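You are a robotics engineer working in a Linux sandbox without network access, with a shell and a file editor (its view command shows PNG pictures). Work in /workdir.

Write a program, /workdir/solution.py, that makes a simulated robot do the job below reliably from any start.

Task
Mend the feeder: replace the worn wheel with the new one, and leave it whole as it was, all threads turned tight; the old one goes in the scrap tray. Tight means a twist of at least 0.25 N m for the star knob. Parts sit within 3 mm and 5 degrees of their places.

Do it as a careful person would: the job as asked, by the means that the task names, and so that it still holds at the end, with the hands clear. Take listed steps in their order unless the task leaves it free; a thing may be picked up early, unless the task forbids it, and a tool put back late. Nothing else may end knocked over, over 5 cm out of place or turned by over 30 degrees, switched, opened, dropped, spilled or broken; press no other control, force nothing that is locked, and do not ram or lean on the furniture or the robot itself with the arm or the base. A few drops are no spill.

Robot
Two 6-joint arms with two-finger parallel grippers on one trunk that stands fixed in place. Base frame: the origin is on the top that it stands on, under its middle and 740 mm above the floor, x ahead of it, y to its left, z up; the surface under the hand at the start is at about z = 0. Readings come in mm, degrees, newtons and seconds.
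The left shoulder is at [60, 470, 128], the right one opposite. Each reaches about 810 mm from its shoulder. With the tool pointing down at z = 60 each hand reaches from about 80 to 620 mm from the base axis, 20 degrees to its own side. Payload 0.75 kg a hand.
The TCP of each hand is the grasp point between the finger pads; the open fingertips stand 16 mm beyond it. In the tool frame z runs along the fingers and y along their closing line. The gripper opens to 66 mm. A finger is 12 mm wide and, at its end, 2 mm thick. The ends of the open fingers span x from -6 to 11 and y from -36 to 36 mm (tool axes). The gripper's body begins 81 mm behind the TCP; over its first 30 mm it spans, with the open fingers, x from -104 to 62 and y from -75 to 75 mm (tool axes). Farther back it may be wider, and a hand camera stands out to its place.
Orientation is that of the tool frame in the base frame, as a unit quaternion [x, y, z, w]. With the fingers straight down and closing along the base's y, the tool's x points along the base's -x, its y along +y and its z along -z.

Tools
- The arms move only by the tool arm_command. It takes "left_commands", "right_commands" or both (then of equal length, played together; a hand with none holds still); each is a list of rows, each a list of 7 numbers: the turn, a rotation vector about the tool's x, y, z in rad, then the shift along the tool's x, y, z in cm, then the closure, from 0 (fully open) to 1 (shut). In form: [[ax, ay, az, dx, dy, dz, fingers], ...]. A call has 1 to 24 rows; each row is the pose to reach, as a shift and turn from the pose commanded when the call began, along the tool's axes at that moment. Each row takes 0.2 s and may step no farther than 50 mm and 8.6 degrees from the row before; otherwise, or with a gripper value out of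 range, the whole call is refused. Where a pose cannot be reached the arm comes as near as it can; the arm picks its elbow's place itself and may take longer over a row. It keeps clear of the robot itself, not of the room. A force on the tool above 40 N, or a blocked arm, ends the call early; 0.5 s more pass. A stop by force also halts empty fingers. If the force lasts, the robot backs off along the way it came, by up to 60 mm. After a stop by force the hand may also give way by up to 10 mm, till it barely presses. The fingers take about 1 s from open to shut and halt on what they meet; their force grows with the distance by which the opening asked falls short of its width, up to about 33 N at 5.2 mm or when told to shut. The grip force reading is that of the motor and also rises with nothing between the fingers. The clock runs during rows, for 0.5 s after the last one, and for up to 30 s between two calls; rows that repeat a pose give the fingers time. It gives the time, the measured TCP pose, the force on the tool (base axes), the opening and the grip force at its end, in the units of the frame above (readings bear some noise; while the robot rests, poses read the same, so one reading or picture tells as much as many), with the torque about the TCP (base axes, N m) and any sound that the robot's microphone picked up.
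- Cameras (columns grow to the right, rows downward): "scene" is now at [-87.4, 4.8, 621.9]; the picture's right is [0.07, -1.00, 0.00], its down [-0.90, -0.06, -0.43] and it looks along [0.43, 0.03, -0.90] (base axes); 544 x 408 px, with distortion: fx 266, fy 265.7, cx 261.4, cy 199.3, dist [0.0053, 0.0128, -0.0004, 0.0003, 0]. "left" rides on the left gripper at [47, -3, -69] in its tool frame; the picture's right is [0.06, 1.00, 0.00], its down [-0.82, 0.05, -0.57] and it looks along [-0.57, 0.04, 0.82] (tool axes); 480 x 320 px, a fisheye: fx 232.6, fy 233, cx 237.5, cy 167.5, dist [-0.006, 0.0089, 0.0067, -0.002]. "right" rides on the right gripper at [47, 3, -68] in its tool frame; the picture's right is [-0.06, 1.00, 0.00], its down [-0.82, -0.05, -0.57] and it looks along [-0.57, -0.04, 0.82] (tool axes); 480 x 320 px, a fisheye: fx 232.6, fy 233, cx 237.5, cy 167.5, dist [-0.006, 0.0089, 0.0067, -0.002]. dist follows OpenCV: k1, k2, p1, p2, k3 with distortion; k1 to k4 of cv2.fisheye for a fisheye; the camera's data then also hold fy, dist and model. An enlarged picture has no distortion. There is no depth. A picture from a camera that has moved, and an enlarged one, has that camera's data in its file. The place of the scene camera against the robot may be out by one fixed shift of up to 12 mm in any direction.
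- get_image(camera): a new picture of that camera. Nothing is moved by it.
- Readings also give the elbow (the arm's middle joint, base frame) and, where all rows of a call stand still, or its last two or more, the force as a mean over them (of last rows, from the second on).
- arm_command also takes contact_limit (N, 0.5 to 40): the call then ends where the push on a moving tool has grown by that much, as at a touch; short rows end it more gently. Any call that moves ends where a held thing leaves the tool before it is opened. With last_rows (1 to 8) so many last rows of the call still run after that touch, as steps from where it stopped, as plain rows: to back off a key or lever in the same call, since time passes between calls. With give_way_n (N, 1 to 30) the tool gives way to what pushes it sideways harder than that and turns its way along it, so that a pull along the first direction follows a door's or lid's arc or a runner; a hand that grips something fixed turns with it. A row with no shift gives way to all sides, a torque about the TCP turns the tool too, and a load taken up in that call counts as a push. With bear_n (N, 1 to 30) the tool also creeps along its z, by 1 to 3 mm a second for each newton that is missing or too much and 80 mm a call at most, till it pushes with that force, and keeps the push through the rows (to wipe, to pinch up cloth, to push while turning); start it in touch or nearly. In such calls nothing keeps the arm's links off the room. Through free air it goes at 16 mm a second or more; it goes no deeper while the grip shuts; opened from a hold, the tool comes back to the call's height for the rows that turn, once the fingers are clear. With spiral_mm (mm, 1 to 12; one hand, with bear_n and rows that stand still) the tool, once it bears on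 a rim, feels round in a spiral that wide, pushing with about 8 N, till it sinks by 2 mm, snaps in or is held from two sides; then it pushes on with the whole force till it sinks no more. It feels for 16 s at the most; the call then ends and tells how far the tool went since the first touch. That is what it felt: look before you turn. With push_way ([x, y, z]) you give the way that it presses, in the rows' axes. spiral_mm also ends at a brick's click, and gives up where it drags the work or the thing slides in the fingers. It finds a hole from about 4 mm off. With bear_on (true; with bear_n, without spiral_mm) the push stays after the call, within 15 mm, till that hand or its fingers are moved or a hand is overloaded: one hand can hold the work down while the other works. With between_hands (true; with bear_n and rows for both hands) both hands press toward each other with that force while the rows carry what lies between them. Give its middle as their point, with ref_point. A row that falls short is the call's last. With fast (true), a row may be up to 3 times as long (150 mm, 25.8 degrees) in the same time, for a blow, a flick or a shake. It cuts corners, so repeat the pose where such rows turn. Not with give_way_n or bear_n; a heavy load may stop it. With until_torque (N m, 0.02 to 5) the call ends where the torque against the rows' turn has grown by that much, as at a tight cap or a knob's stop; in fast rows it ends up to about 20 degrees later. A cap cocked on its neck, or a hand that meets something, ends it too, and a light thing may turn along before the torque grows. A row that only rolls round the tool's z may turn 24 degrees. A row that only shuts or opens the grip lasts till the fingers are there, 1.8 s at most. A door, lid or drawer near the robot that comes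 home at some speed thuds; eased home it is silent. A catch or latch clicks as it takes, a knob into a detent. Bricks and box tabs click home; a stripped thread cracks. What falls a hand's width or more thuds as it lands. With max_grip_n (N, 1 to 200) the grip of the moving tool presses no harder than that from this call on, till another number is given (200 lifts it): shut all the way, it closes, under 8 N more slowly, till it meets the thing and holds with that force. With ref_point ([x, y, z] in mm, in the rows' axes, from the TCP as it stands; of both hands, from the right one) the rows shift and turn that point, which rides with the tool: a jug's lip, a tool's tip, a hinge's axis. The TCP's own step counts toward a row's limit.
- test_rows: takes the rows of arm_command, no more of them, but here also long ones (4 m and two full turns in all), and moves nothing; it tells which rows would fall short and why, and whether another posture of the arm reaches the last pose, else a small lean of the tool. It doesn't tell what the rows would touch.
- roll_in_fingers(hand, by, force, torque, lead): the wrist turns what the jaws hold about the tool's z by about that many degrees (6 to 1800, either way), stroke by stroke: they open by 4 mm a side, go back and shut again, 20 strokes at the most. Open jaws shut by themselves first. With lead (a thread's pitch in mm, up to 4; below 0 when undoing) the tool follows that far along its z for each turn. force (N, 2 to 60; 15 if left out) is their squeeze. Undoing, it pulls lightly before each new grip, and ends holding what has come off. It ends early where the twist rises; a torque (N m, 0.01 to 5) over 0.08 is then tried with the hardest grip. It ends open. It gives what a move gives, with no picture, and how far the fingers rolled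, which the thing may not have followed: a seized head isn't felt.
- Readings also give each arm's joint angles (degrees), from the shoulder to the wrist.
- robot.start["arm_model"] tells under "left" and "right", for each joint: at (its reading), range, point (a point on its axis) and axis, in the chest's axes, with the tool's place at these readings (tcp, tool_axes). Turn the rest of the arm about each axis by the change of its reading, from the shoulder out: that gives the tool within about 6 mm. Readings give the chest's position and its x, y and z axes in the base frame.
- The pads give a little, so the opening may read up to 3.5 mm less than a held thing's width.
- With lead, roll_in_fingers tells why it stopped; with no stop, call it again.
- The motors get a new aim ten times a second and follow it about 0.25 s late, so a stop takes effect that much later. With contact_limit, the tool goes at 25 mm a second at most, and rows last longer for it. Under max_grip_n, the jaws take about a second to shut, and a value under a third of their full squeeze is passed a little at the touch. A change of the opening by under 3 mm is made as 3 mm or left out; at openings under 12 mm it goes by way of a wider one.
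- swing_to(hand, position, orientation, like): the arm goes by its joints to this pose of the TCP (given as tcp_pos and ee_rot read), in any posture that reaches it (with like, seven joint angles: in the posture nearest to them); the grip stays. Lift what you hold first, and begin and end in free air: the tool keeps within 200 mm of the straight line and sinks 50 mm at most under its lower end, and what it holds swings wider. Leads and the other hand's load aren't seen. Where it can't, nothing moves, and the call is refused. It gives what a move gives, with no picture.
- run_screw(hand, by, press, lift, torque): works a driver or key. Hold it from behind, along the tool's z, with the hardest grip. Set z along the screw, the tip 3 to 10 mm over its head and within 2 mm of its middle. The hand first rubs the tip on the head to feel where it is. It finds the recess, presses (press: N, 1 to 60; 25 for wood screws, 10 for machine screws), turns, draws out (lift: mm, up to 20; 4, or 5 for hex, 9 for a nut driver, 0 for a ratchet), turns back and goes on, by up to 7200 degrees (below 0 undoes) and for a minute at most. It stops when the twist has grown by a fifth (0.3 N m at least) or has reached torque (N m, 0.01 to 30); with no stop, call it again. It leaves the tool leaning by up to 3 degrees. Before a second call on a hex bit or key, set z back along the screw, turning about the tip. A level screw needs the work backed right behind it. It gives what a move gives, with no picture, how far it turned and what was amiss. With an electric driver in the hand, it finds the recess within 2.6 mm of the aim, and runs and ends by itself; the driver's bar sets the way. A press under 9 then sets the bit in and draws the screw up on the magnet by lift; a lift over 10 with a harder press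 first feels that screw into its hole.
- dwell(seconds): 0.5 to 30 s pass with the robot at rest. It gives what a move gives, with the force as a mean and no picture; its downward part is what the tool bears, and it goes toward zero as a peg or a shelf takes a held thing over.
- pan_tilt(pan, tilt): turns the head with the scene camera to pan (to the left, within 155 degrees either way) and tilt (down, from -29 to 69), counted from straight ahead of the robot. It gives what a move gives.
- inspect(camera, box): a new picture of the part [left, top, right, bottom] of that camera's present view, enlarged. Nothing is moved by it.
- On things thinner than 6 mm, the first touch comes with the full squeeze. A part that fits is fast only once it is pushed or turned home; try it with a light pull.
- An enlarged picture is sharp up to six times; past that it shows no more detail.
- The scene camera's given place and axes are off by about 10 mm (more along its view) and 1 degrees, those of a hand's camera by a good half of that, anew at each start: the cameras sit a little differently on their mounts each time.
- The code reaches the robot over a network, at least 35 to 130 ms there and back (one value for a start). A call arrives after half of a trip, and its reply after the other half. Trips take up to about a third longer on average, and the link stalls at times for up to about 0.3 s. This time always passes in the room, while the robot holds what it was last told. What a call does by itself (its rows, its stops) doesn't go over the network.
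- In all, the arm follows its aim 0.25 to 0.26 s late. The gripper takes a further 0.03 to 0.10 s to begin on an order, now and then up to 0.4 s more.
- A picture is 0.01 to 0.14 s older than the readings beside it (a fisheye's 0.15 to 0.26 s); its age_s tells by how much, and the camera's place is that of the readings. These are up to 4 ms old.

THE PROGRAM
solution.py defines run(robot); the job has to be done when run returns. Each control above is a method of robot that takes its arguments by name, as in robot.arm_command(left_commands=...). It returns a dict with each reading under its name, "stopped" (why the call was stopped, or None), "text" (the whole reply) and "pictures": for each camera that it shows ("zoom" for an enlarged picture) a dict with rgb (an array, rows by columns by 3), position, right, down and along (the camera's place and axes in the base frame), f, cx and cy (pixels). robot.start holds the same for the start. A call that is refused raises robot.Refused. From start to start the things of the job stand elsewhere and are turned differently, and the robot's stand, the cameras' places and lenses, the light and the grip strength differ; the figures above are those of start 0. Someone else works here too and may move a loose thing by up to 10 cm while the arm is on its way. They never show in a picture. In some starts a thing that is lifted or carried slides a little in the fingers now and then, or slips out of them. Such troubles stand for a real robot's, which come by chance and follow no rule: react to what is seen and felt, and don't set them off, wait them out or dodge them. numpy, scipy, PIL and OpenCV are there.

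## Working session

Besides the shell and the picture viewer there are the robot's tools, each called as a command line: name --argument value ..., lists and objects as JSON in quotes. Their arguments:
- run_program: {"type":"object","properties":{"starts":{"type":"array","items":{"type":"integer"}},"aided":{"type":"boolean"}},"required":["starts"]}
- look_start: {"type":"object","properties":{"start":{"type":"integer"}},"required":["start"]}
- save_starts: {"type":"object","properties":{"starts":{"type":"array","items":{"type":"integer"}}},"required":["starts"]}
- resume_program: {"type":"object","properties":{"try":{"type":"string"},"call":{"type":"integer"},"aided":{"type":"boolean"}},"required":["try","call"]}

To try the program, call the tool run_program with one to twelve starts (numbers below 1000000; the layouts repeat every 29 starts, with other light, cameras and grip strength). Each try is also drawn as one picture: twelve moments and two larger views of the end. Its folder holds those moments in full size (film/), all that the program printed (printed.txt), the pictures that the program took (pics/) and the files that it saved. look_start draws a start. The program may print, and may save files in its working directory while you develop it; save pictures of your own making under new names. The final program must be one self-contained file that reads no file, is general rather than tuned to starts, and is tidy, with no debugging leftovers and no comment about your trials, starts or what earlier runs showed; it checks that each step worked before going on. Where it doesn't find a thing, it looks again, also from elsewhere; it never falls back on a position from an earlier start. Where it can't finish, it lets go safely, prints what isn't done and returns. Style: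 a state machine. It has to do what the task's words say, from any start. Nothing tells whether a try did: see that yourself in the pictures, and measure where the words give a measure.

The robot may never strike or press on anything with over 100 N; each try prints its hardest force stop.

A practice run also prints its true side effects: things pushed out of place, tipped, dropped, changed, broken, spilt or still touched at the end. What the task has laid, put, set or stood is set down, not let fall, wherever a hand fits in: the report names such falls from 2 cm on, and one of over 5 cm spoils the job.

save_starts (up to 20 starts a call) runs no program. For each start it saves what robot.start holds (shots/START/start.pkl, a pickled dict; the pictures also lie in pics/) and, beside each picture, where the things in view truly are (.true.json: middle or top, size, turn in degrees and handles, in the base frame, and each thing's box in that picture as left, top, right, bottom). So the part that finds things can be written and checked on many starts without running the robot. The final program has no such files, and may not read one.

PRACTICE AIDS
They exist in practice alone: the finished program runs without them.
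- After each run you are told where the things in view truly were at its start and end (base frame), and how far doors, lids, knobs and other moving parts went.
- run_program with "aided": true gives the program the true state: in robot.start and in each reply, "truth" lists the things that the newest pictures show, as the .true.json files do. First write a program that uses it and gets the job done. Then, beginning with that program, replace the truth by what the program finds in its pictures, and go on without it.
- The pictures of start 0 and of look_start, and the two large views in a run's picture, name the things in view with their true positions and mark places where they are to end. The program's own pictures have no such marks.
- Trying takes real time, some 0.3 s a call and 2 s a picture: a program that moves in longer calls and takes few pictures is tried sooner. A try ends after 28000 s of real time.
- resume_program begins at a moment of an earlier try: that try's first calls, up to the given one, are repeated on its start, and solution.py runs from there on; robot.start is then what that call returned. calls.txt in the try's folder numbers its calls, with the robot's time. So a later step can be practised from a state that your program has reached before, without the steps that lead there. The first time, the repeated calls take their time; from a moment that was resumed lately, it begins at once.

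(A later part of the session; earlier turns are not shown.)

```bash
cd /workdir && ls && wc -l src/*.py && cat src/a_geometry.py src/b_vision.py src/c_models.py
```

```text
__pycache__
dev
mk.sh
mont.py
old
pics
runs
shots
solution.py
src
start0
  116 src/a_geometry.py
  244 src/b_vision.py
  177 src/c_models.py
  140 src/d_cameras.py
  287 src/e_arm.py
  166 src/f_bench.py
  502 src/g_job.py
 1632 total
"""Mend the strap feeder: knob off, bridge plate off, worn wheel to the tray, new wheel on, plate on, knob tight.

The scene camera gives a map of the bench. The hand cameras fit outline models to the feeder and the parts, and
these fits correct the arms' readings, so that each part is set by sight and then lowered by feel.
Lengths are in mm, angles in degrees unless said otherwise, poses are 4 x 4 matrices.
"""

from collections import Counter
from enum import Enum

import cv2
import numpy as np
from scipy.optimize import least_squares
from scipy.spatial import ConvexHull
from scipy.spatial.transform import Rotation

inv = np.linalg.inv
norm = np.linalg.norm
UP = np.array([0.0, 0.0, 1.0])
SAME = np.eye(4)


class Trouble(Exception):
    """A step did not work as it should."""


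# ---------------------------------------------------------------- poses

def rot(vector):
    return Rotation.from_rotvec(vector).as_matrix()


def rotvec(matrix):
    return Rotation.from_matrix(matrix).as_rotvec()


def pose(position=(0, 0, 0), rotation=np.eye(3)):
    T = np.eye(4)
    T[:3, :3], T[:3, 3] = rotation, position
    return T


def flat(x=0.0, y=0.0, z=0.0, yaw=0.0):
    """An upright pose."""
    c, s = np.cos(np.radians(yaw)), np.sin(np.radians(yaw))
    return np.array([[c, -s, 0, x], [s, c, 0, y], [0, 0, 1, z], [0, 0, 0, 1]])


def downward(x, y, z, yaw):
    """A tool pose with the fingers down and the camera's side towards yaw."""
    return flat(x, y, z, yaw) @ np.diag([1.0, -1.0, -1.0, 1.0])


def raised(T, height):
    return flat(z=height) @ T


def yaw_of(T):
    return np.degrees(np.arctan2(T[..., 1, 0], T[..., 0, 0]))


def tilt_of(T):
    """How far the pose's z leans from straight up."""
    return np.degrees(np.arccos(np.clip(T[..., 2, 2], -1, 1)))


def levelled(T, z=0.0):
    return flat(T[0, 3], T[1, 3], z, yaw_of(T))


def apart(A, B):
    """The level distance between poses."""
    return norm(A[..., :2, 3] - B[..., :2, 3], axis=-1)


def wrap(degrees, period=360.0):
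    return (degrees + period / 2) % period - period / 2


def carry(T, points):
    """Points of a frame, in the outer frame; for one pose or an array of them."""
    return np.asarray(points, float) @ np.swapaxes(T[..., :3, :3], -1, -2) + T[..., None, :3, 3]


def gap(A, B):
    """The shift and the turn (rad) from pose A to pose B, along the outer axes."""
    return np.r_[B[:3, 3] - A[:3, 3], rotvec(B[:3, :3] @ A[:3, :3].T)]


def nudged(T, step):
    """The inverse of gap."""
    return pose(T[:3, 3] + step[:3], rot(step[3:]) @ T[:3, :3])


def unit(vectors):
    return vectors / np.maximum(norm(vectors, axis=-1, keepdims=True), 1e-9)


def spread(mm, degrees):
    """A covariance of a pose, from standard deviations (one or three of each)."""
    return np.diag(np.r_[np.ones(3) * mm, np.ones(3) * np.radians(degrees)] ** 2)


def turned(covariance, T):
    """A pose's covariance along the axes of T, from that along the outer axes."""
    turn = np.kron(np.eye(2), T[:3, :3].T)
    return turn @ covariance @ turn.T


def excess(value, free, scale):
    """A cost that is nil up to free and one at scale beyond it."""
    return (np.maximum(value - free, 0) / scale) ** 2


def cheapest(costs):
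    return np.unravel_index(np.argmin(costs), np.shape(costs))

# ---------------------------------------------------------------- fitting outlines to pictures

# An edge is known by the colour channel (weights on log R, G, B) that falls from its inside outward.
# Bare metal mirrors the room, so it may be either brighter or bluer than what lies beside it.
GREEN, BRIGHT, DARK, RED, WARM, YELLOW, COOL, METAL = range(8)
CHANNELS = np.array([[-1, 1, 0], [0.3, 0.15, 0.15], [-0.2, -0.2, -0.2], [0.6, -0.6, 0],
                     [0.5, 0, -0.5], [0, 0.6, -0.6], [-1.5, 0, 1.5]], np.float32)
CHANNELS = CHANNELS[[(kind, kind) for kind in range(METAL)] + [(BRIGHT, COOL)]]


class Shot:
    """An enlarged (pinhole) picture."""

    def __init__(self, picture):
        self.rgb = cv2.GaussianBlur(picture["rgb"].astype(np.float32), (0, 0), 0.8)
        self.log = np.log(self.rgb + 14)
        self.f = picture["f"]
        self.centre = np.array([picture["cx"], picture["cy"]])
        self.size = np.array(self.rgb.shape[1::-1])

    def project(self, points):
        return points[..., :2] / np.maximum(points[..., 2:], 1.0) * self.f + self.centre


def sample(image, pixels):
    pixels = pixels.astype(np.float32)
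    return cv2.remap(image, pixels[..., 0], pixels[..., 1], cv2.INTER_LINEAR, borderMode=cv2.BORDER_REPLICATE)


def contrast(steps, kinds):
    """How well steps in log colour (a row of them for each outline point) suit the points' kinds of edge."""
    return np.einsum("nmc,nkc->nmk", steps, CHANNELS[kinds]).max(2)


def edge_points(points, along, outward, kind, weight=1.0):
    """Rows of an outline: point (3), direction (3), a direction to the outside (3), kind, weight."""
    rows = np.empty((len(points), 11))
    rows[:, :3], rows[:, 3:6], rows[:, 6:9], rows[:, 9], rows[:, 10] = points, along, outward, kind, weight
    return rows


def line(a, b, outward, kind, step=3.0, weight=1.0, trim=0.8):
    a, b = np.array(a, float), np.array(b, float)
    length = norm(b - a)
    s = np.linspace(trim, length - trim, max(2, int(length / step)))[:, None]
    return edge_points(a + unit(b - a) * s, unit(b - a), outward, kind, weight)


def polygon(corners, z, kind, step=3.0, weight=1.0, trim=0.8):
    """The outline of a level polygon with its corners given anticlockwise."""
    corners = np.c_[corners, np.full(len(corners), z)]
    return np.vstack([line(a, b, unit(np.cross(b - a, UP)), kind, step, weight, trim)
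                      for a, b in zip(corners, np.roll(corners, -1, 0))])


def loop(points, z, kind, weight=1.0):
    """The outline of a smooth level curve with its points given anticlockwise."""
    points = np.c_[points, np.full(len(points), z)]
    along = unit(np.roll(points, -1, 0) - np.roll(points, 1, 0))
    return edge_points(points, along, np.cross(along, UP), kind, weight)


def circle(radius, x=0.0, y=0.0, count=32, start=0.0):
    angles = np.radians(start) + np.arange(count) * 2 * np.pi / count
    return np.c_[x + radius * np.cos(angles), y + radius * np.sin(angles)]


def rectangle(half_x, half_y, x=0.0, y=0.0):
    return np.array([[1, 1], [-1, 1], [-1, -1], [1, -1]]) * [half_x, half_y] + [x, y]


def facing(rows, eye):
    """How squarely the wall at each outline point faces the eye (a cosine)."""
    return np.sum(rows[:, 6:9] * unit(eye - rows[:, :3]), 1)


def walled(points, z0, z1, eye, kind, foot_weight=0.5):
    """The silhouette of an upright prism with a smooth section."""
    top, foot = loop(points, z1, kind), loop(points, z0, kind, foot_weight)
    seen = facing(top, eye)
    rows = [top[seen < 0], foot[seen > 0.05]]
    for i in np.flatnonzero(seen * np.roll(seen, -1) < 0):
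        j = (i + 1) % len(points)
        p = points[i] + (points[j] - points[i]) * seen[i] / (seen[i] - seen[j])
        rows.append(line((*p, z0), (*p, z1), top[i, 6:9], kind, trim=2.0))
    return np.vstack(rows)


def rounded_box(low, high, radius, eye, kind, step=4.0, foot_weight=0.3):
    """The silhouette of a box with rounded edges."""
    low, high = np.array(low, float) + radius, np.array(high, float) - radius
    rows = []
    for axis in range(3):
        across = [k for k in range(3) if k != axis]
        for signs in ((1, 1), (1, -1), (-1, 1), (-1, -1)):
            a = low.copy()
            a[across] = np.where(np.array(signs) > 0, high[across], low[across])
            view = (eye - a)[across]
            for side in (1, -1):
                angle = np.arctan2(view[1], view[0]) + side * np.arccos(min(1.0, radius / norm(view)))
                out = np.zeros(3)
                out[across] = np.cos(angle), np.sin(angle)
                if np.all(out[across] * signs >= 0):
                    b = a.copy()
                    b[axis] = high[axis]
                    weight = foot_weight if axis < 2 and signs[1] < 0 else 1.0
                    rows.append(line(a + radius * out, b + radius * out, out, kind, step, weight))
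    return np.vstack(rows)


def corners_of(block):
    """The corners of an upright prism, given as its section and its lower and upper height."""
    section, low, high = block
    return np.vstack([np.c_[section, np.full(len(section), z)] for z in (low, high)])


def solid(points):
    """A convex body, as the planes that bound it."""
    return np.unique(np.round(ConvexHull(points).equations, 6), axis=0)


def prism(*block):
    return solid(corners_of(block))


def placed(solids, T, margin=0.0):
    return [planes @ inv(T) - [0, 0, 0, margin] for planes in solids]


def hidden(points, solids):
    """Which points a body hides from the origin."""
    hit = np.zeros(len(points), bool)
    for planes in solids:
        slope = points @ planes[:, :3].T
        t = -planes[:, 3] / np.where(np.abs(slope) < 1e-9, 1e-9, slope)
        enter = np.where(slope < 0, t, 0).max(1)
        hit |= enter < np.where(slope >= 0, t, 1).min(1).clip(max=1)
    return hit


def visible_outline(model, T, shot, blockers):
    """The model's outline at pose T (camera frame): points, pixels, outward pixel normals, kinds, weights."""
    rows = model.outline(inv(T)[:3, 3])
    points = carry(T, rows[:, :3])
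    pixels = shot.project(points)
    along = unit(shot.project(points + 0.1 * rows[:, 3:6] @ T[:3, :3].T) - pixels)
    normals = np.c_[along[:, 1], -along[:, 0]]
    side = np.sum(normals * (shot.project(points + 0.1 * rows[:, 6:9] @ T[:3, :3].T) - pixels), 1)
    normals *= np.sign(side)[:, None]
    keep = (points[:, 2] > 20) & np.all((pixels > 5) & (pixels < shot.size - 6), 1)
    beside = points + 1.2 * np.c_[normals, np.zeros(len(normals))]
    keep &= ~hidden(points, placed(model.solids, T, -0.4) + blockers) & ~hidden(beside, blockers)
    return points[keep], pixels[keep], normals[keep], rows[keep, 9].astype(int), rows[keep, 10]


def seek_edges(shot, pixels, normals, kinds, reach):
    """For each outline point: how far outward its edge lies in the picture (pixels), and how clear it is."""
    steps = np.arange(-np.ceil(reach) - 3, np.ceil(reach) + 3.1, 0.5)
    rays = pixels[:, None] + steps[None, :, None] * normals[:, None]
    sideways = normals[:, None, ::-1] * [1, -1]
    rgb = sum(sample(shot.rgb, rays + k * sideways) for k in (-1, 0, 1)) / 3
    fall = contrast(np.log((rgb[:, :-8] + 14) / (rgb[:, 8:] + 14)), kinds)[:, 1:-1]
    slope = norm(rgb[:, 2:] - rgb[:, :-2], axis=2)[:, 3:-3]
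    left, mid, right = slope[:, :-2], slope[:, 1:-1], slope[:, 2:]
    at = steps[5:-5]
    clear = np.clip(fall / 0.15, 0, 1) * np.clip(mid / 12, 0, 1) * (mid >= left) * (mid > right)
    best = np.argmax(clear * (mid + 1) ** 0.25 * np.exp(-0.5 * (at / reach) ** 2), 1)
    n = np.arange(len(pixels))
    left, mid, right = left[n, best], mid[n, best], right[n, best]
    finer = 0.25 * (right - left) / np.maximum(2 * mid - left - right, 1e-6)
    return at[best] + np.clip(finer, -0.25, 0.25), clear[n, best]


def best_shift(model, T, shot, blockers, mm):
    """Slide the outline over the picture by up to mm; returns the best score and the pose for it."""
    points, pixels, normals, kinds, _ = visible_outline(model, T, shot, blockers)
    if len(points) < 12:
        return 0.0, T
    every = max(1, len(points) // 150)
    pixels, normals, kinds = pixels[::every], normals[::every], kinds[::every]
    depth = np.median(points[:, 2])
    reach = mm * shot.f / depth
    step = max(1.5, reach / 16)
    grid = np.mgrid[-reach:reach + 1e-6:step, -reach:reach + 1e-6:step].reshape(2, -1).T
    image = cv2.GaussianBlur(shot.log, (0, 0), step * 0.6)
    at, out = pixels[:, None] + grid, normals[:, None] * (1 + step)
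    fall = contrast(sample(image, at - out) - sample(image, at + out), kinds)
    score = np.clip(fall / 0.25, -0.5, 1).mean(0) * (1 - 0.1 * (norm(grid, axis=1) / reach) ** 2)
    shift = grid[np.argmax(score)] * depth / shot.f
    return score.max(), nudged(T, np.r_[shift, 0, 0, 0, 0])


class Fit:
    """A model's pose in the camera's frame, fitted to the edges in a picture."""

    def __init__(self, model, shot, start, guess, doubt, blockers, reach):
        self.model, self.shot, self.blockers = model, shot, blockers
        self.T, self.cov, self.share, self.count = start, doubt, 0.0, 0
        for mm in np.r_[np.geomspace(reach, 0.6, 6), 0.5, 0.5]:
            if not self.refine(guess, inv(doubt), mm):
                break

    @property
    def good(self):
        return self.share >= self.model.least_share and self.count >= self.model.least_count

    def refine(self, guess, prior, mm):
        """One step towards the edges within mm; keeps the share of the outline that lies on edges."""
        points, pixels, normals, kinds, weight = visible_outline(self.model, self.T, self.shot, self.blockers)
        if len(points) < 12:
            self.share, self.count = 0.0, 0
            return False
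        reach = np.clip(mm * self.shot.f / np.median(points[:, 2]), 2.0, 40.0)
        offset, clear = seek_edges(self.shot, pixels, normals, kinds, reach)
        pull = np.c_[normals, -np.sum(normals * points[:, :2], 1) / points[:, 2]] * self.shot.f / points[:, 2:]
        J, step, scale = np.c_[pull, np.cross(points - self.T[:3, 3], pull)], np.zeros(6), reach / 3
        for _ in range(5):
            w = weight * clear / (1 + ((offset - J @ step) / scale) ** 2) ** 2 / (2 * scale) ** 2
            self.cov = inv(J.T @ (J * w[:, None]) + prior)
            step = self.cov @ (J.T @ (w * offset) + prior @ gap(self.T, guess))
        self.T = nudged(self.T, step)
        met = (np.abs(offset - J @ step) < 1.4) & (clear > 0.25)
        self.share, self.count = np.average(met, weights=weight), int(met.sum())
        return True


def best_fit(model, shot, guesses, doubt, blockers, search):
    """Slide each guess over the picture by up to search mm, refine the likeliest and return the best fit."""
    slid = sorted(((*best_shift(model, guess, shot, blockers, search), guess) for guess in guesses), key=lambda s: -s[0])
    best = None
    for _, start, guess in slid[:4]:
        fit = Fit(model, shot, start, guess, doubt, blockers, np.clip(search / 3, 2.0, 6.0))
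        if best is None or fit.share * min(fit.count, 60) > best.share * min(best.count, 60):
            best = fit
        if best.good and best.share > 0.93:
            break
    return best


def variants(T, turns=(0,), depths=(0,)):
    """Guesses about a pose in the camera's frame: turned about its own z and moved along the line of sight."""
    return [nudged(T @ flat(yaw=turn), np.r_[unit(T[:3, 3]) * depth, 0, 0, 0]) for turn in turns for depth in depths]


# ---------------------------------------------------------------- the things (origin under them)

POST_X, SHAFT_X, IDLER_X, STUD_X = -74.0, -28.0, 19.0, 68.0
THREAD_LENGTH, THREAD_PITCH = 7.7, 1.25
FULL_OPENING = 66.0


def grasp(x, y, z, yaw, lean=0.0, ahead=3.0):
    """A tool pose with the middle of the pads, which lies ahead of the TCP, at a point."""
    return downward(x, y, z, yaw) @ pose(rotation=rot([0, np.radians(lean), 0])) @ flat(-ahead)


class Thing:
    """What is known of a thing's shape and looks.

    blocks: prisms that enclose it. solids: bodies that hide parts of its own outline. period: the turn after which
    it looks the same. twins: poses in which it looks nearly the same. patch, level and tint: the shape, height and colour of the patch by which it is first found;
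    the colour is given by the logs of red over green, of green over blue and of the brightness, against the table's.
    """

    period, twins, least_share, least_count = 360, [SAME], 0.7, 50

    def __init__(self):
        self.hull = [prism(*block) for block in self.blocks]
        self.bounds = np.vstack([corners_of(block) for block in self.blocks])
        self.radius = norm(self.bounds[:, :2], axis=1).max()
        self.foot = polygon(self.blocks[0][0], 0, DARK, 15.0, trim=0.0)[:, :3]


class Feeder(Thing):
    """The base with its bolts, strap guides and pins; x points to the stud."""

    name, period, least_count = "feeder", 180, 70
    blocks = ([(rectangle(100, 60), 0, 30), (circle(18.5, IDLER_X, count=12), 30, 58)]
              + [(rectangle(5.2, 8, 0, y), 30, 51) for y in (-48.5, 48.5)]
              + [(circle(8, x, count=8), 30, 59) for x in (POST_X, STUD_X)]
              + [(circle(4, x, count=8), 30, 70) for x in (POST_X, SHAFT_X, IDLER_X)]
              + [(circle(4, STUD_X, count=8), 59, 83)])
    patch, level = rectangle(100, 60), 30
    guides = [rectangle(1.75, 8.05, x, y) for x in (-3.45, 3.45) for y in (-48.5, 48.5)]
    marks = np.vstack([polygon(circle(4.5, x, y, 6), 32.9, BRIGHT, 2.0, trim=1.3) for x, y in rectangle(88, 48)]
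                      + [polygon(guide, 51.0, BRIGHT, 3.0, 0.5) for guide in guides]
                      + [loop(circle(2.8, x, count=12), 71.0, BRIGHT, 0.5) for x in (POST_X, SHAFT_X, IDLER_X)]
                      + [loop(circle(8.0, x, count=24), 59.1, BRIGHT) for x in (POST_X, STUD_X)]
                      + [loop(circle(3.0, STUD_X, count=12), 83.1, BRIGHT),
                         loop(circle(14.05, SHAFT_X, count=24), 33.7, BRIGHT)])
    solids = ([prism(guide, 29, 51) for guide in guides]
              + [prism(circle(8, x, count=12), 29, 59) for x in (POST_X, STUD_X)]
              + [prism(circle(4.6, x, count=10), 57, 69.3) for x in (POST_X, SHAFT_X, IDLER_X)]
              + [prism(circle(4.6, STUD_X, count=10), 59, 81.5), prism(circle(18.5, IDLER_X, count=12), 29, 58),
                 prism(rectangle(6.6, 6.6, SHAFT_X), 34, 57)])

    def outline(self, eye):
        return np.vstack([rounded_box((-100, -60, 0.5), (100, 60, 29.7), 5.0, eye, GREEN), self.marks])

    def tint(self, red, yellow, light):
        return (red < -0.1) & (yellow > -0.12) & (light > -2.4)


class Tray(Thing):
    name, period, least_share, least_count = "scrap tray", 180, 0.55, 30
    blocks = ([(rectangle(85, 70), 0, 0.1)] + [(rectangle(5, 70, x), 0, 40) for x in (-80, 80)]
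              + [(rectangle(85, 5, 0, y), 0, 40) for y in (-65, 65)])
    patch, level, floor = rectangle(85, 70), 35, 4.0
    solids = []

    def outline(self, eye):
        return polygon(rectangle(85, 70), 40, RED, 3.0, trim=4.0)

    def tint(self, red, yellow, light):
        return (red > 0.35) & (yellow < 0.15)


class Part(Thing):
    """A thing that the hands move.

    seat: its pose on the feeder. entry: how far above the seat it leaves the pins. width: between the pads.
    opening: of the fingers round it. grasps: tool poses in its frame.
    """


class Knob(Part):
    name, period, least_share = "star knob", 72, 0.55
    blocks = [(circle(19.5, count=12), 0, 19.5)]
    patch, level = circle(18), 16
    solids = [prism(circle(14.5, count=10), 3, 19)]
    star = circle(1.0, count=80) * (16.87 + 1.95 * np.cos(np.arange(80) * np.pi / 8))[:, None]
    seat, entry, width, opening = flat(STUD_X, 0, 66.8), 16.5, 35.5, 50.0
    grasps = np.array([grasp(0, 0, 21, yaw, ahead=0.0) for yaw in range(0, 360, 72)])

    def outline(self, eye):
        return np.vstack([walled(self.star, 3.0, 19.25, eye, RED), loop(circle(5.94, count=24), 19.25, YELLOW),
                          loop(circle(4.25, count=24), 19.25, DARK, 0.3)])

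    def tint(self, red, yellow, light):
        return (red > 0.2) & (yellow < 0.15)


class Plate(Part):
    name, twins, least_share = "bridge plate", [SAME, flat(-4, 0, 0, 180)], 0.65
    blocks = [(rectangle(86, 16, -2), 0, 7), (rectangle(12.5, 8, -4.5), 7, 25)]
    patch, level = rectangle(13, 10), 20
    solids = [prism(*blocks[0]), prism(rectangle(11.5, 7, -4.5), 7, 24)]
    seat, entry, width, opening = flat(0, 0, 59.8), 23.5, 24.5, 35.0
    grasps = np.array([grasp(-4.5, 0, 27.5, yaw, lean) for yaw in (90, -90) for lean in (0, 10, -10)])

    def outline(self, eye):
        top = polygon(rectangle(86, 16.05, -2), 7, METAL, 3.0)
        holes = [loop(circle(4.62, x, count=16), 7, DARK) for x in (POST_X, SHAFT_X, IDLER_X, STUD_X)]
        handle = rounded_box((-16.85, -7.85, 0), (7.85, 7.85, 24.95), 3.0, eye, DARK, 1.5)
        return np.vstack([top, *holes, handle[handle[:, 2] > 9]])

    def tint(self, red, yellow, light):
        return (light < -0.7) & (np.abs(red) < 0.25)


class Wheel(Part):
    period = 90
    blocks = [(circle(26.5, count=16), 0, 24)]
    patch, level = circle(27), 18
    solids = [prism(circle(25.5, count=16), 1, 23)]
    seat, entry, width, opening = flat(SHAFT_X, 0, 33.7), 37.5, 51.5, FULL_OPENING
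    grasps = np.array([grasp(0, 0, 21, yaw, lean) for yaw in range(0, 360, 15) for lean in (0, 12, -12)])

    def __init__(self, name, rim, redness):
        super().__init__()
        self.name, self.rim, self.redness = name, rim, redness

    def outline(self, eye):
        return np.vstack([walled(circle(26, count=72), 1.05, 22.95, eye, self.rim),
                          loop(circle(14.57, count=40), 24, COOL), polygon(rectangle(6.35, 6.35), 24, DARK, 1.3)])

    def tint(self, red, yellow, light):
        redness = light + (2 * red + yellow) / 3
        return (red > 0.15) & (yellow > 0.05) & (redness > self.redness[0]) & (redness < self.redness[1])


FEEDER, TRAY, KNOB, PLATE = Feeder(), Tray(), Knob(), Plate()
NEW_WHEEL, WORN_WHEEL = Wheel("new wheel", WARM, (-1.1, 1.0)), Wheel("worn wheel", YELLOW, (-2.6, -0.3))


class Fingers:
    """The two fingers at a given opening, in the tool's frame."""

    solids, least_share, least_count = [], 0.85, 60

    def __init__(self, opening):
        self.half = opening / 2

    def outline(self, eye):
        rows = []
        for side in (1, -1):
            near, far = np.array([8.6, side * (self.half + 0.1), 16.0]), np.array([-1.5, side * self.half, 15.6])
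            rows += [line(near, near + (5.3, side * 16.1, -31), (1, 0, 0), DARK, 1.5),
                     line(near, far, (0, -side, 0), DARK, 0.7),
                     line(far, far + (-15.6, side * 4.5, -41), (0, -side, 0), DARK, 1.5)]
        return np.vstack(rows)

    def hull(self):
        finger = np.array([[8.6, 0, 16], [8.6, 1, 16], [-1.5, 0, 16], [-1.5, 1, 16], [19, 31, -44], [19, 4, -44],
                           [-24, 31, -44], [-24, 4, -44]])
        mount = np.array([[x, y, z] for x in (-30, 29) for y in (12, 90) for z in (-36, -62)])
        return [solid((body + (0, self.half, 0)) * (1, side, 1)) for body in (finger, mount) for side in (1, -1)]

    def skin(self):
        """Points on the outside of the fingers."""
        points = np.array([[-6, 2, 16], [11, 2, 16], [-12, 10, 0], [13, 10, 0], [-18, 20, -20], [16, 20, -20],
                           [-24, 31, -44], [19, 31, -44]]) + (0, self.half, 0)
        return np.vstack([points, points * (1, -1, 1)])


# Points on the outside of the gripper's body, its camera and the wrist, in the tool's frame.
HAND = np.array([[x, y, z] for z in (-81, -150) for x, y in
                 [(-104, -20), (-104, 20), (-70, -45), (-70, 45), (-35, -75), (-35, 75), (35, -75), (35, 75),
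                  (0, -75), (0, 75), (62, -25), (62, 25)]] + [[62, 0, -55]], float)
```

```bash
cd /workdir && cat src/d_cameras.py src/e_arm.py
```

```text
# ---------------------------------------------------------------- cameras

# The bench is mapped on a level grid.
CELL, GRID_CORNER, GRID_SHAPE = 4.0, np.array([-120.0, -680.0]), (210, 340)
GRID = np.indices(GRID_SHAPE).transpose(1, 2, 0) * CELL + GRID_CORNER


def paint(image, corners, value, corner=GRID_CORNER):
    """Fill the convex hull of level points on a grid."""
    cells = np.round((corners[:, :2] - corner)[:, ::-1] / CELL * 16).astype(np.int32)
    return cv2.fillConvexPoly(image, cv2.convexHull(cells), value, shift=4)


def disc(radius):
    return cv2.getStructuringElement(cv2.MORPH_ELLIPSE, (2 * round(radius / CELL) + 1,) * 2)


def depth_in(mask):
    """How far each cell lies inside a mask."""
    return np.minimum(cv2.distanceTransform(mask.astype(np.uint8), cv2.DIST_L2, 5), 250) * CELL


def camera_pose(picture):
    axes = np.column_stack([picture["right"], picture["down"], picture["along"]])
    return pose(picture["position"], Rotation.from_matrix(axes).as_matrix())


class Lens:
    """One of the robot's cameras."""

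    def __init__(self, robot, name):
        picture = robot.start["pictures"][name]
        self.robot, self.name = robot, name
        self.size = np.array(picture["rgb"].shape[1::-1])
        self.f = np.array([picture["f"], picture.get("fy", picture["f"])])
        self.centre = np.array([picture["cx"], picture["cy"]])
        self.fisheye = picture.get("model") == "fisheye"
        self.dist = np.array(picture.get("dist", np.zeros(4)), float)[:4 if self.fisheye else 2]

    def project(self, points):
        rays = points[..., :2] / np.maximum(points[..., 2:], 1.0)
        radius = np.maximum(norm(rays, axis=-1, keepdims=True), 1e-9)
        bent = np.arctan(radius) if self.fisheye else radius
        bent = bent * (1 + sum(k * bent ** (2 * n + 2) for n, k in enumerate(self.dist)))
        return rays * bent / radius * self.f + self.centre

    def picture(self):
        return self.robot.get_image(camera=self.name)["pictures"][self.name]

    def shoot(self, points, margin):
        """An enlarged picture round these points (camera frame), with a margin in mm."""
        depth = np.maximum(points[:, 2:], 20.0)
        rays = points[:, :2] / depth
        low = np.clip((rays - margin / depth).min(0), (-1.25, -1.7), (1.1, 0.75))
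        high = np.clip((rays + margin / depth).max(0), low + 0.1, (1.25, 0.9))
        box = self.fisheye_box(low, high) if self.fisheye else self.plain_box(low, high)
        return Shot(self.robot.inspect(camera=self.name, box=[int(b) for b in box])["pictures"]["zoom"])

    def plain_box(self, low, high):
        low, high = self.project(np.c_[[low, high], [1, 1]])
        size = self.size * np.clip(max((high - low) / self.size), 1 / 6, 1)
        corner = np.clip((low + high - size) / 2, 0, self.size - size)
        return np.r_[corner, corner + size]

    def fisheye_box(self, low, high):
        """The box whose straightened picture, which is square, holds these rays."""
        K = np.array([[self.f[0], 0, self.centre[0]], [0, self.f[1], self.centre[1]], [0, 0, 1]])
        middle, half = (low + high) / 2, max(high - low) / 2

        def misfit(box):
            pixels = np.array([[(u, v) for u in np.linspace(box[0], box[2], 5) for v in np.linspace(box[1], box[3], 5)]])
            rays = cv2.fisheye.undistortPoints(pixels, K, self.dist).reshape(-1, 2)
            a, b = rays.min(0), rays.max(0)
            return [*((a + b) / 2 - middle), (b - a)[0] / 2 - half, 0.02 * ((b - a)[1] - half)]

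        bounds = np.r_[0, 0, 24, 12], np.r_[self.size - (24, 12), self.size]
        centre = np.arctan(middle) * self.f + self.centre
        box = np.clip(np.r_[centre - 20, centre + 20], bounds[0] + 1, bounds[1] - 1)
        box = np.round(least_squares(misfit, box, bounds=bounds, max_nfev=30).x)
        return np.r_[box[:2], np.maximum(box[2:], box[:2] + (24, 12))]


class View:
    """A whole picture of the bench, laid out on the grid."""

    def __init__(self, lens, camera=None, blockers=()):
        picture = lens.picture()
        self.lens, self.blockers = lens, list(blockers)
        self.camera = camera_pose(picture) if camera is None else camera
        self.rgb = cv2.GaussianBlur(picture["rgb"].astype(np.float32), (0, 0), 0.7)
        log, seen = self.laid_out(0.0)
        middle = log[seen & (norm((GRID - (230, 0)) / (170, 380), axis=2) < 1)]
        middle = middle if len(middle) else log.reshape(-1, 3)
        self.table = np.median(middle[middle.sum(1) >= np.median(middle.sum(1))], 0)

    def laid_out(self, level):
        """The log colours that the picture gives the cells at a height, and which cells it shows."""
        pixels = self.lens.project(carry(inv(self.camera), np.dstack([GRID, np.full(GRID_SHAPE, level)])))
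        pixels = pixels.clip(-1e4, 1e4)
        return np.log(sample(self.rgb, pixels) + 8), np.all((pixels > 1) & (pixels < self.lens.size - 2), 2)

    def colours(self, level):
        log, seen = self.laid_out(level)
        r, g, b = np.moveaxis(log - self.table, 2, 0)
        return r - g, g - b, (r + g + b) / 3, seen

    def bare(self):
        """Which cells show the empty table."""
        red, yellow, light, seen = self.colours(0.0)
        warm, green = cv2.blur(red + yellow, (3, 3)), cv2.blur(yellow - red, (3, 3)) / 2
        even = np.hypot(*np.gradient(light)) < 0.045
        bare = (seen & even & (np.abs(warm - 0.04) < 0.12) & (np.abs(green) < 0.05) & (light > -1.0)).astype(np.uint8)
        return cv2.morphologyEx(cv2.morphologyEx(bare, cv2.MORPH_CLOSE, disc(4)), cv2.MORPH_OPEN, disc(20)) > 0

    def patches(self, thing, count=4):
        """Poses at which the picture shows a patch like the thing's, the likeliest first."""
        red, yellow, light, seen = self.colours(thing.level)
        mask = (thing.tint(red, yellow, light) & seen).astype(np.float32)
        half = int(norm(thing.patch, axis=1).max() / CELL) + 6
        yaws = range(0, 180, 6) if thing.period == 180 else [0]
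        scores = []
        for yaw in yaws:
            corners = thing.patch @ flat(yaw=yaw)[:2, :2].T
            inside = paint(np.zeros((2 * half + 1,) * 2, np.float32), corners, 1.0, -half * CELL)
            rim = cv2.dilate(inside, disc(14)) - cv2.dilate(inside, disc(4))
            scores.append(cv2.filter2D(mask, -1, inside / inside.sum() - rim / rim.sum(), borderType=cv2.BORDER_CONSTANT))
        score, turn = np.max(scores, 0), np.argmax(scores, 0)
        found = []
        while len(found) < count and score.max() > 0.2:
            cell = np.unravel_index(np.argmax(score), GRID_SHAPE)
            found.append(flat(*GRID[cell], 0, yaws[turn[cell]]))
            score[norm(GRID - GRID[cell], axis=2) < (half - 2) * CELL] = 0
        return found

    def silhouette(self, thing, T):
        """Where the picture shows a thing against the table."""
        eye, points = self.camera[:3, 3], carry(T, thing.bounds)
        return eye + (points - eye) * eye[2] / (eye[2] - points[:, 2:])



# ---------------------------------------------------------------- an arm

JOINTS = [0, 1, 3, 4, 5, 6]
LEVER = np.array([1, 1, 1, 200, 200, 200])
IN_DEGREES = np.r_[np.ones(3), np.degrees(np.ones(3))]
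WRIST_TO_TCP, FULL_STRETCH = 200.0, 600.0
FINE, FAIR = np.array([0.6, 0.6, 1.5, 0.6, 0.6, 0.7]), np.array([1.2, 1.2, 1.5, 1.2, 1.2, 3.0])


def bridged(poses, mm=48.0):
    """The poses after the first, with more in between where a step is too long for one row."""
    rows = []
    for a, b in zip(poses, poses[1:]):
        way = gap(a, b)
        count = int(np.ceil(max(norm(way[:3]) / mm, np.degrees(norm(way[3:])) / 8.3, 1)))
        rows += [nudged(a, way * k / count) for k in range(1, count + 1)]
    return rows


class Chain:
    """The kinematics of an arm."""

    def __init__(self, model, chest):
        self.at = np.radians(model["at"])[JOINTS]
        self.points, self.axes = np.array(model["point"])[JOINTS] + chest, unit(np.array(model["axis"])[JOINTS])
        self.home = pose(np.add(model["tcp"], chest), Rotation.from_matrix(np.transpose(model["tool_axes"])).as_matrix())
        self.shoulder = self.points[1]

    def forward(self, q):
        """The tool's pose and the Jacobian."""
        T, axes, points = np.eye(4), [], []
        for axis, point, R in zip(self.axes, self.points, rot(self.axes * (q - self.at)[:, None])):
            axes.append(T[:3, :3] @ axis)
            points.append(T[:3, :3] @ point + T[:3, 3])
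            T = T @ pose(point - R @ point, R)
        T = T @ self.home
        return T, np.vstack([np.cross(axes, T[:3, 3] - np.array(points)).T, np.transpose(axes)])

    def inverse(self, T, q):
        for _ in range(25):
            reached, jacobian = self.forward(q)
            miss = gap(reached, T) * LEVER
            if norm(miss) < 0.01:
                break
            weighted = jacobian * LEVER[:, None]
            step = np.linalg.solve(weighted.T @ weighted + 4 * np.eye(6), weighted.T @ miss)
            q = q + step * min(1.0, 0.4 / np.abs(step).max())
        return q

    def wrist(self, T):
        """From the shoulder to the wrist."""
        return T[..., :3, 3] - WRIST_TO_TCP * T[..., :3, 2] - self.shoulder

    def roll_of(self, T):
        """The last joint's angle for a tool that points down; at zero its camera's side faces the shoulder."""
        wrist = self.wrist(T)
        return wrap(np.degrees(np.arctan2(-wrist[..., 1], -wrist[..., 0])) - yaw_of(T))

    def yielding(self, T):
        """How far the joints rest short of their commands: by their sag, and by a dead band against their motion."""
        reach = norm(self.wrist(T)[:2])
        return (np.radians([0, -reach / 410, -0.52, 0, 0, 0]),
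                np.radians([0.25, 0.28 + reach / 1050, 0.42, 0.18, 0.22, 0.3]))

    def within_reach(self, T):
        wrist = self.wrist(T)
        return pose(T[:3, 3] - unit(wrist) * max(0.0, norm(wrist) - FULL_STRETCH), T[:3, :3])

    def strain(self, T):
        """A cost for tool poses that stretch, fold or twist the arm."""
        wrist, roll = self.wrist(T), np.abs(self.roll_of(T))
        stretch = norm(wrist, axis=-1)
        return (excess(stretch, 400, 400) + excess(stretch, 565, 28) + excess(stretch, 592, 6)
                + excess(-norm(wrist[..., :2], axis=-1), -220, 90)
                + excess(roll, 0, 500) + excess(roll, 125, 40) + excess(roll, 160, 5))

    def arc(self, start, goal, bow):
        """Poses from start to goal, bowed sideways by so many mm, with the last joint inside its range."""
        way = goal[:3, 3] - start[:3, 3]
        rolls = self.roll_of(start), self.roll_of(goal)
        leans = [rotvec((inv(downward(0, 0, 0, yaw_of(T))) @ T)[:3, :3]) for T in (start, goal)]
        poses = []
        for t in np.linspace(0, 1, int(max(norm(way) / 25, abs(rolls[1] - rolls[0]) / 7)) + 2):
            position = start[:3, 3] + t * way + 4 * t * (1 - t) * bow * unit(np.cross(UP, way))
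            lean, yaw = pose(rotation=rot(leans[0] + t * (leans[1] - leans[0]))), 0.0
            for _ in range(6):
                yaw += wrap(self.roll_of(downward(*position, yaw) @ lean) - rolls[0] - t * (rolls[1] - rolls[0]))
            poses.append(downward(*position, yaw) @ lean)
        return np.array(poses)


class Arm:
    """One arm with its gripper and camera. Poses are true ones: the readings as corrected by pictures."""

    def __init__(self, robot, side):
        self.robot, self.side = robot, side
        self.chain = Chain(robot.start["arm_model"][side], robot.start["chest position"])
        self.lens = Lens(robot, side)
        self.rest = downward(self.chain.shoulder[0] + 180, self.chain.shoulder[1] * 1.02, 230, 180)
        self.closure, self.load, self.held = 0.0, None, SAME
        self.parked = self.calibrated = self.aim_known = False
        self.drags = {1: [6.0], -1: [4.0]}
        # What separates the true pose from the read one: joint zeros, the base's place, a local rest.
        self.error = np.zeros(16)
        self.doubt = np.diag(np.r_[np.radians([0.8, 0.8, 0.8, 2.5, 2.5, 3.5]), 15, 15, 4, 0.026, np.zeros(6)] ** 2)
        self.read = None
        self.note(robot.start)
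        self.aim = self.chain.forward(self.q + self.sag)[0]
        self.mount = inv(self.read) @ camera_pose(robot.start["pictures"][side])

    # -- readings and their correction

    def note(self, reply):
        read = pose(reply[self.side + "_tcp_pos"], Rotation.from_quat(reply[self.side + "_ee_rot"]).as_matrix())
        if self.read is not None:
            self.doubt[10:, 10:] += spread(0.1, 0.03) * (norm(gap(self.read, read) * IN_DEGREES) + 1)
        self.read = read
        self.q = self.chain.inverse(read, np.radians(reply[self.side + "_joint angles"])[JOINTS])
        self.sag, self.band = self.chain.yielding(read)
        self.opening = reply[self.side + "_finger_gap"]
        self.force, self.torque = np.array(reply[self.side + "_force"]), np.array(reply[self.side + "_torque"])

    def error_terms(self, q):
        T, jacobian = self.chain.forward(q)
        base = np.c_[np.eye(6)[:, :3], np.r_[np.cross(UP, T[:3, 3] - (200, 0, 0)), UP]]
        return np.c_[jacobian, base, np.eye(6)]

    @property
    def tool(self):
        return nudged(self.read, self.error_terms(self.q) @ self.error)

    @property
    def camera(self):
        return self.tool @ self.mount

    def lever_terms(self, T):
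        """How the error terms show at a pose, were it to ride with the tool."""
        shift = np.eye(6)
        shift[:3, 3:] = np.cross(T[:3, 3] - self.tool[:3, 3], np.eye(3))
        return shift @ self.error_terms(self.q)

    def doubt_at(self, T):
        """The covariance with which the camera places a thing that stands at T."""
        return self.lever_terms(T) @ self.doubt @ self.lever_terms(T).T

    def correct(self, fit, known, axes=slice(None)):
        """Learn from a thing that the fit shows and that is known to stand at a pose, along these axes."""
        before = self.error
        for _ in range(2):
            seen = self.camera @ fit.T
            H = self.lever_terms(seen)[axes]
            gain = self.doubt @ H.T @ inv(H @ self.doubt @ H.T + turned(fit.cov, inv(self.camera))[axes][:, axes])
            self.error = before + gain @ (gap(seen, known)[axes] + H @ (self.error - before))
        self.doubt = self.doubt - gain @ H @ self.doubt

    def joints_for(self, T, q):
        """The joint readings near q at which the tool truly stands at T, or as near as it reaches."""
        for _ in range(3):
            q = self.chain.inverse(self.chain.within_reach(nudged(T, -self.error_terms(q) @ self.error)), q)
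        return q

    def miss(self, goal):
        """What is left to go (mm and degrees) for the load, or else for the tool."""
        return gap(self.tool @ self.held, goal) * IN_DEGREES

    # -- commands

    def play(self, aims, **options):
        """Command a list of poses, one a row. Returns whether a limit among the options ended it."""
        for first in range(0, len(aims), 20):
            steps = inv(self.aim) @ aims[first:first + 20]
            rows = np.c_[rotvec(steps[:, :3, :3]), steps[:, :3, 3] / 10, np.full(len(steps), self.closure)]
            reply = self.robot.arm_command(**{self.side + "_commands": rows.tolist()}, **options)
            self.note(reply)
            self.aim, self.parked = self.aim @ steps[-1], False
            if reply["stopped"]:
                self.aim, self.aim_known = self.chain.forward(self.q + self.sag)[0], False
                if options and "torque" in reply["stopped"]:
                    return True
                raise Trouble(reply["stopped"])
        return False

    def regain_aim(self):
        """Make the commanded pose known again after a stop. To be done in free air."""
        if not self.aim_known:
            angles = np.insert(np.degrees(self.q), 2, 0.0)
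            self.note(self.robot.swing_to(hand=self.side, position=self.aim[:3, 3].tolist(), like=angles.tolist(),
                                          orientation=Rotation.from_matrix(self.aim[:3, :3]).as_quat().tolist()))
            self.aim_known = True

    @property
    def lag(self):
        return self.chain.inverse(self.aim, self.q) - self.q

    def command(self, joints):
        """Command these sets of joint angles in turn, and wait at the last."""
        aims = bridged([self.aim] + [self.chain.forward(q)[0] for q in joints])
        self.play(aims + aims[-1:])

    # -- motion

    def follow(self, poses):
        """Go through tool poses, one a row, allowing for the joints' sag and friction."""
        joints, aims, lead = [self.q], [], np.clip((self.lag - self.sag) / self.band, -1, 1)
        for T in poses:
            joints.append(self.joints_for(T, joints[-1]))
            lead = np.clip(lead + (joints[-1] - joints[-2]) / np.radians(0.1), -1, 1)
            sag, band = self.chain.yielding(T)
            aims.append(joints[-1] + sag + 0.7 * band * lead)
        self.command(aims)

    def move(self, goal, mm=10.0):
        """Bring the load, or else the tool, to a pose in a straight line, by rows of at most so many mm."""
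        self.follow(bridged([self.tool, goal @ inv(self.held)], mm))

    def creep(self, goal, tolerance):
        """One small step to a pose, by those joints whose part in it matters for the tolerance."""
        need, lag = self.joints_for(goal @ inv(self.held), self.q) - self.q, self.lag
        effect = norm(self.chain.forward(self.q)[1] * (IN_DEGREES / tolerance)[:, None], axis=0)
        need = need * (np.abs(need) * effect > 0.3)
        edge = self.sag + 0.8 * self.band * np.sign(need)
        self.command([self.q + np.where((edge - lag) * need > 0, edge, lag) + 0.8 * need])

    def settle(self, goal, tolerance, tries=8):
        """Close in on a pose, against the joints' friction, till it is within the tolerance."""
        for _ in range(tries):
            if norm(self.miss(goal) / tolerance) < 1:
                return
            self.creep(goal, tolerance)

    def slide(self, goal, push, mm=3.0):
        """Go up or down to a pose by feel, pushing so many newtons beyond the friction. Returns what is left."""
        way = 1 if self.miss(goal)[2] > 0 else -1
        left, drags = way * self.miss(goal)[2], self.drags[way]
        for _ in range(int(left / mm) * 2 + 12):
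            if left < 0.8:
                break
            self.creep(raised(goal, -way * max(0.0, left - mm)), FINE * (2, 2, 1, 1.5, 1.5, 1.5))
            before, left = left, way * self.miss(goal)[2]
            beyond = -way * self.force[2] - np.median(drags[-5:])
            if before - left > mm / 2 and beyond < push + 8:
                drags.append(-way * self.force[2])
            elif beyond > push:
                break
        return left

    def wiggle(self, degrees):
        """Stir with the wrist, keeping the push."""
        centre = self.q + self.lag
        turns = np.linspace(0, 4 * np.pi, 17)
        stir = np.c_[np.zeros((17, 3)), np.cos(turns), np.sin(turns), 2.5 * np.sin(turns * 1.5)] * np.radians(degrees)
        self.command([*(centre + stir), centre])

    def relax(self):
        """Stop pushing."""
        self.command([self.q + np.clip(self.lag, self.sag - 0.6 * self.band, self.sag + 0.6 * self.band)])

    def roll(self, degrees, step=22.0, **options):
        """Turn about the tool's axis, anticlockwise as seen from above."""
        turns = np.linspace(0, degrees, int(np.ceil(abs(degrees) / step)) + 1)[1:]
        return self.play([self.aim @ flat(yaw=-turn) for turn in turns], **options)

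    def grip(self, opening):
        """Set the fingers' opening (0 shuts them) and wait for them."""
        closure = 1 - opening / FULL_OPENING
        if closure != self.closure:
            self.closure = closure
            self.play([self.aim])

    def holds(self, part):
        return self.closure == 1 and abs(self.opening - part.width) < 5

    # -- its shape

    def skin(self):
        """Points on the fingers and under the load, in the tool's frame."""
        points = Fingers(self.opening).skin()
        return np.vstack([points, carry(self.held, self.load.foot)]) if self.load else points

    def blockers(self, thing):
        """What of the hand and its load may hide a thing, in the camera's frame."""
        solids = placed(Fingers(self.opening).hull(), inv(self.mount), 1.0)
        if self.load not in (None, thing):
            solids += placed(self.load.hull, inv(self.mount) @ self.held, 2.0)
        return solids
```

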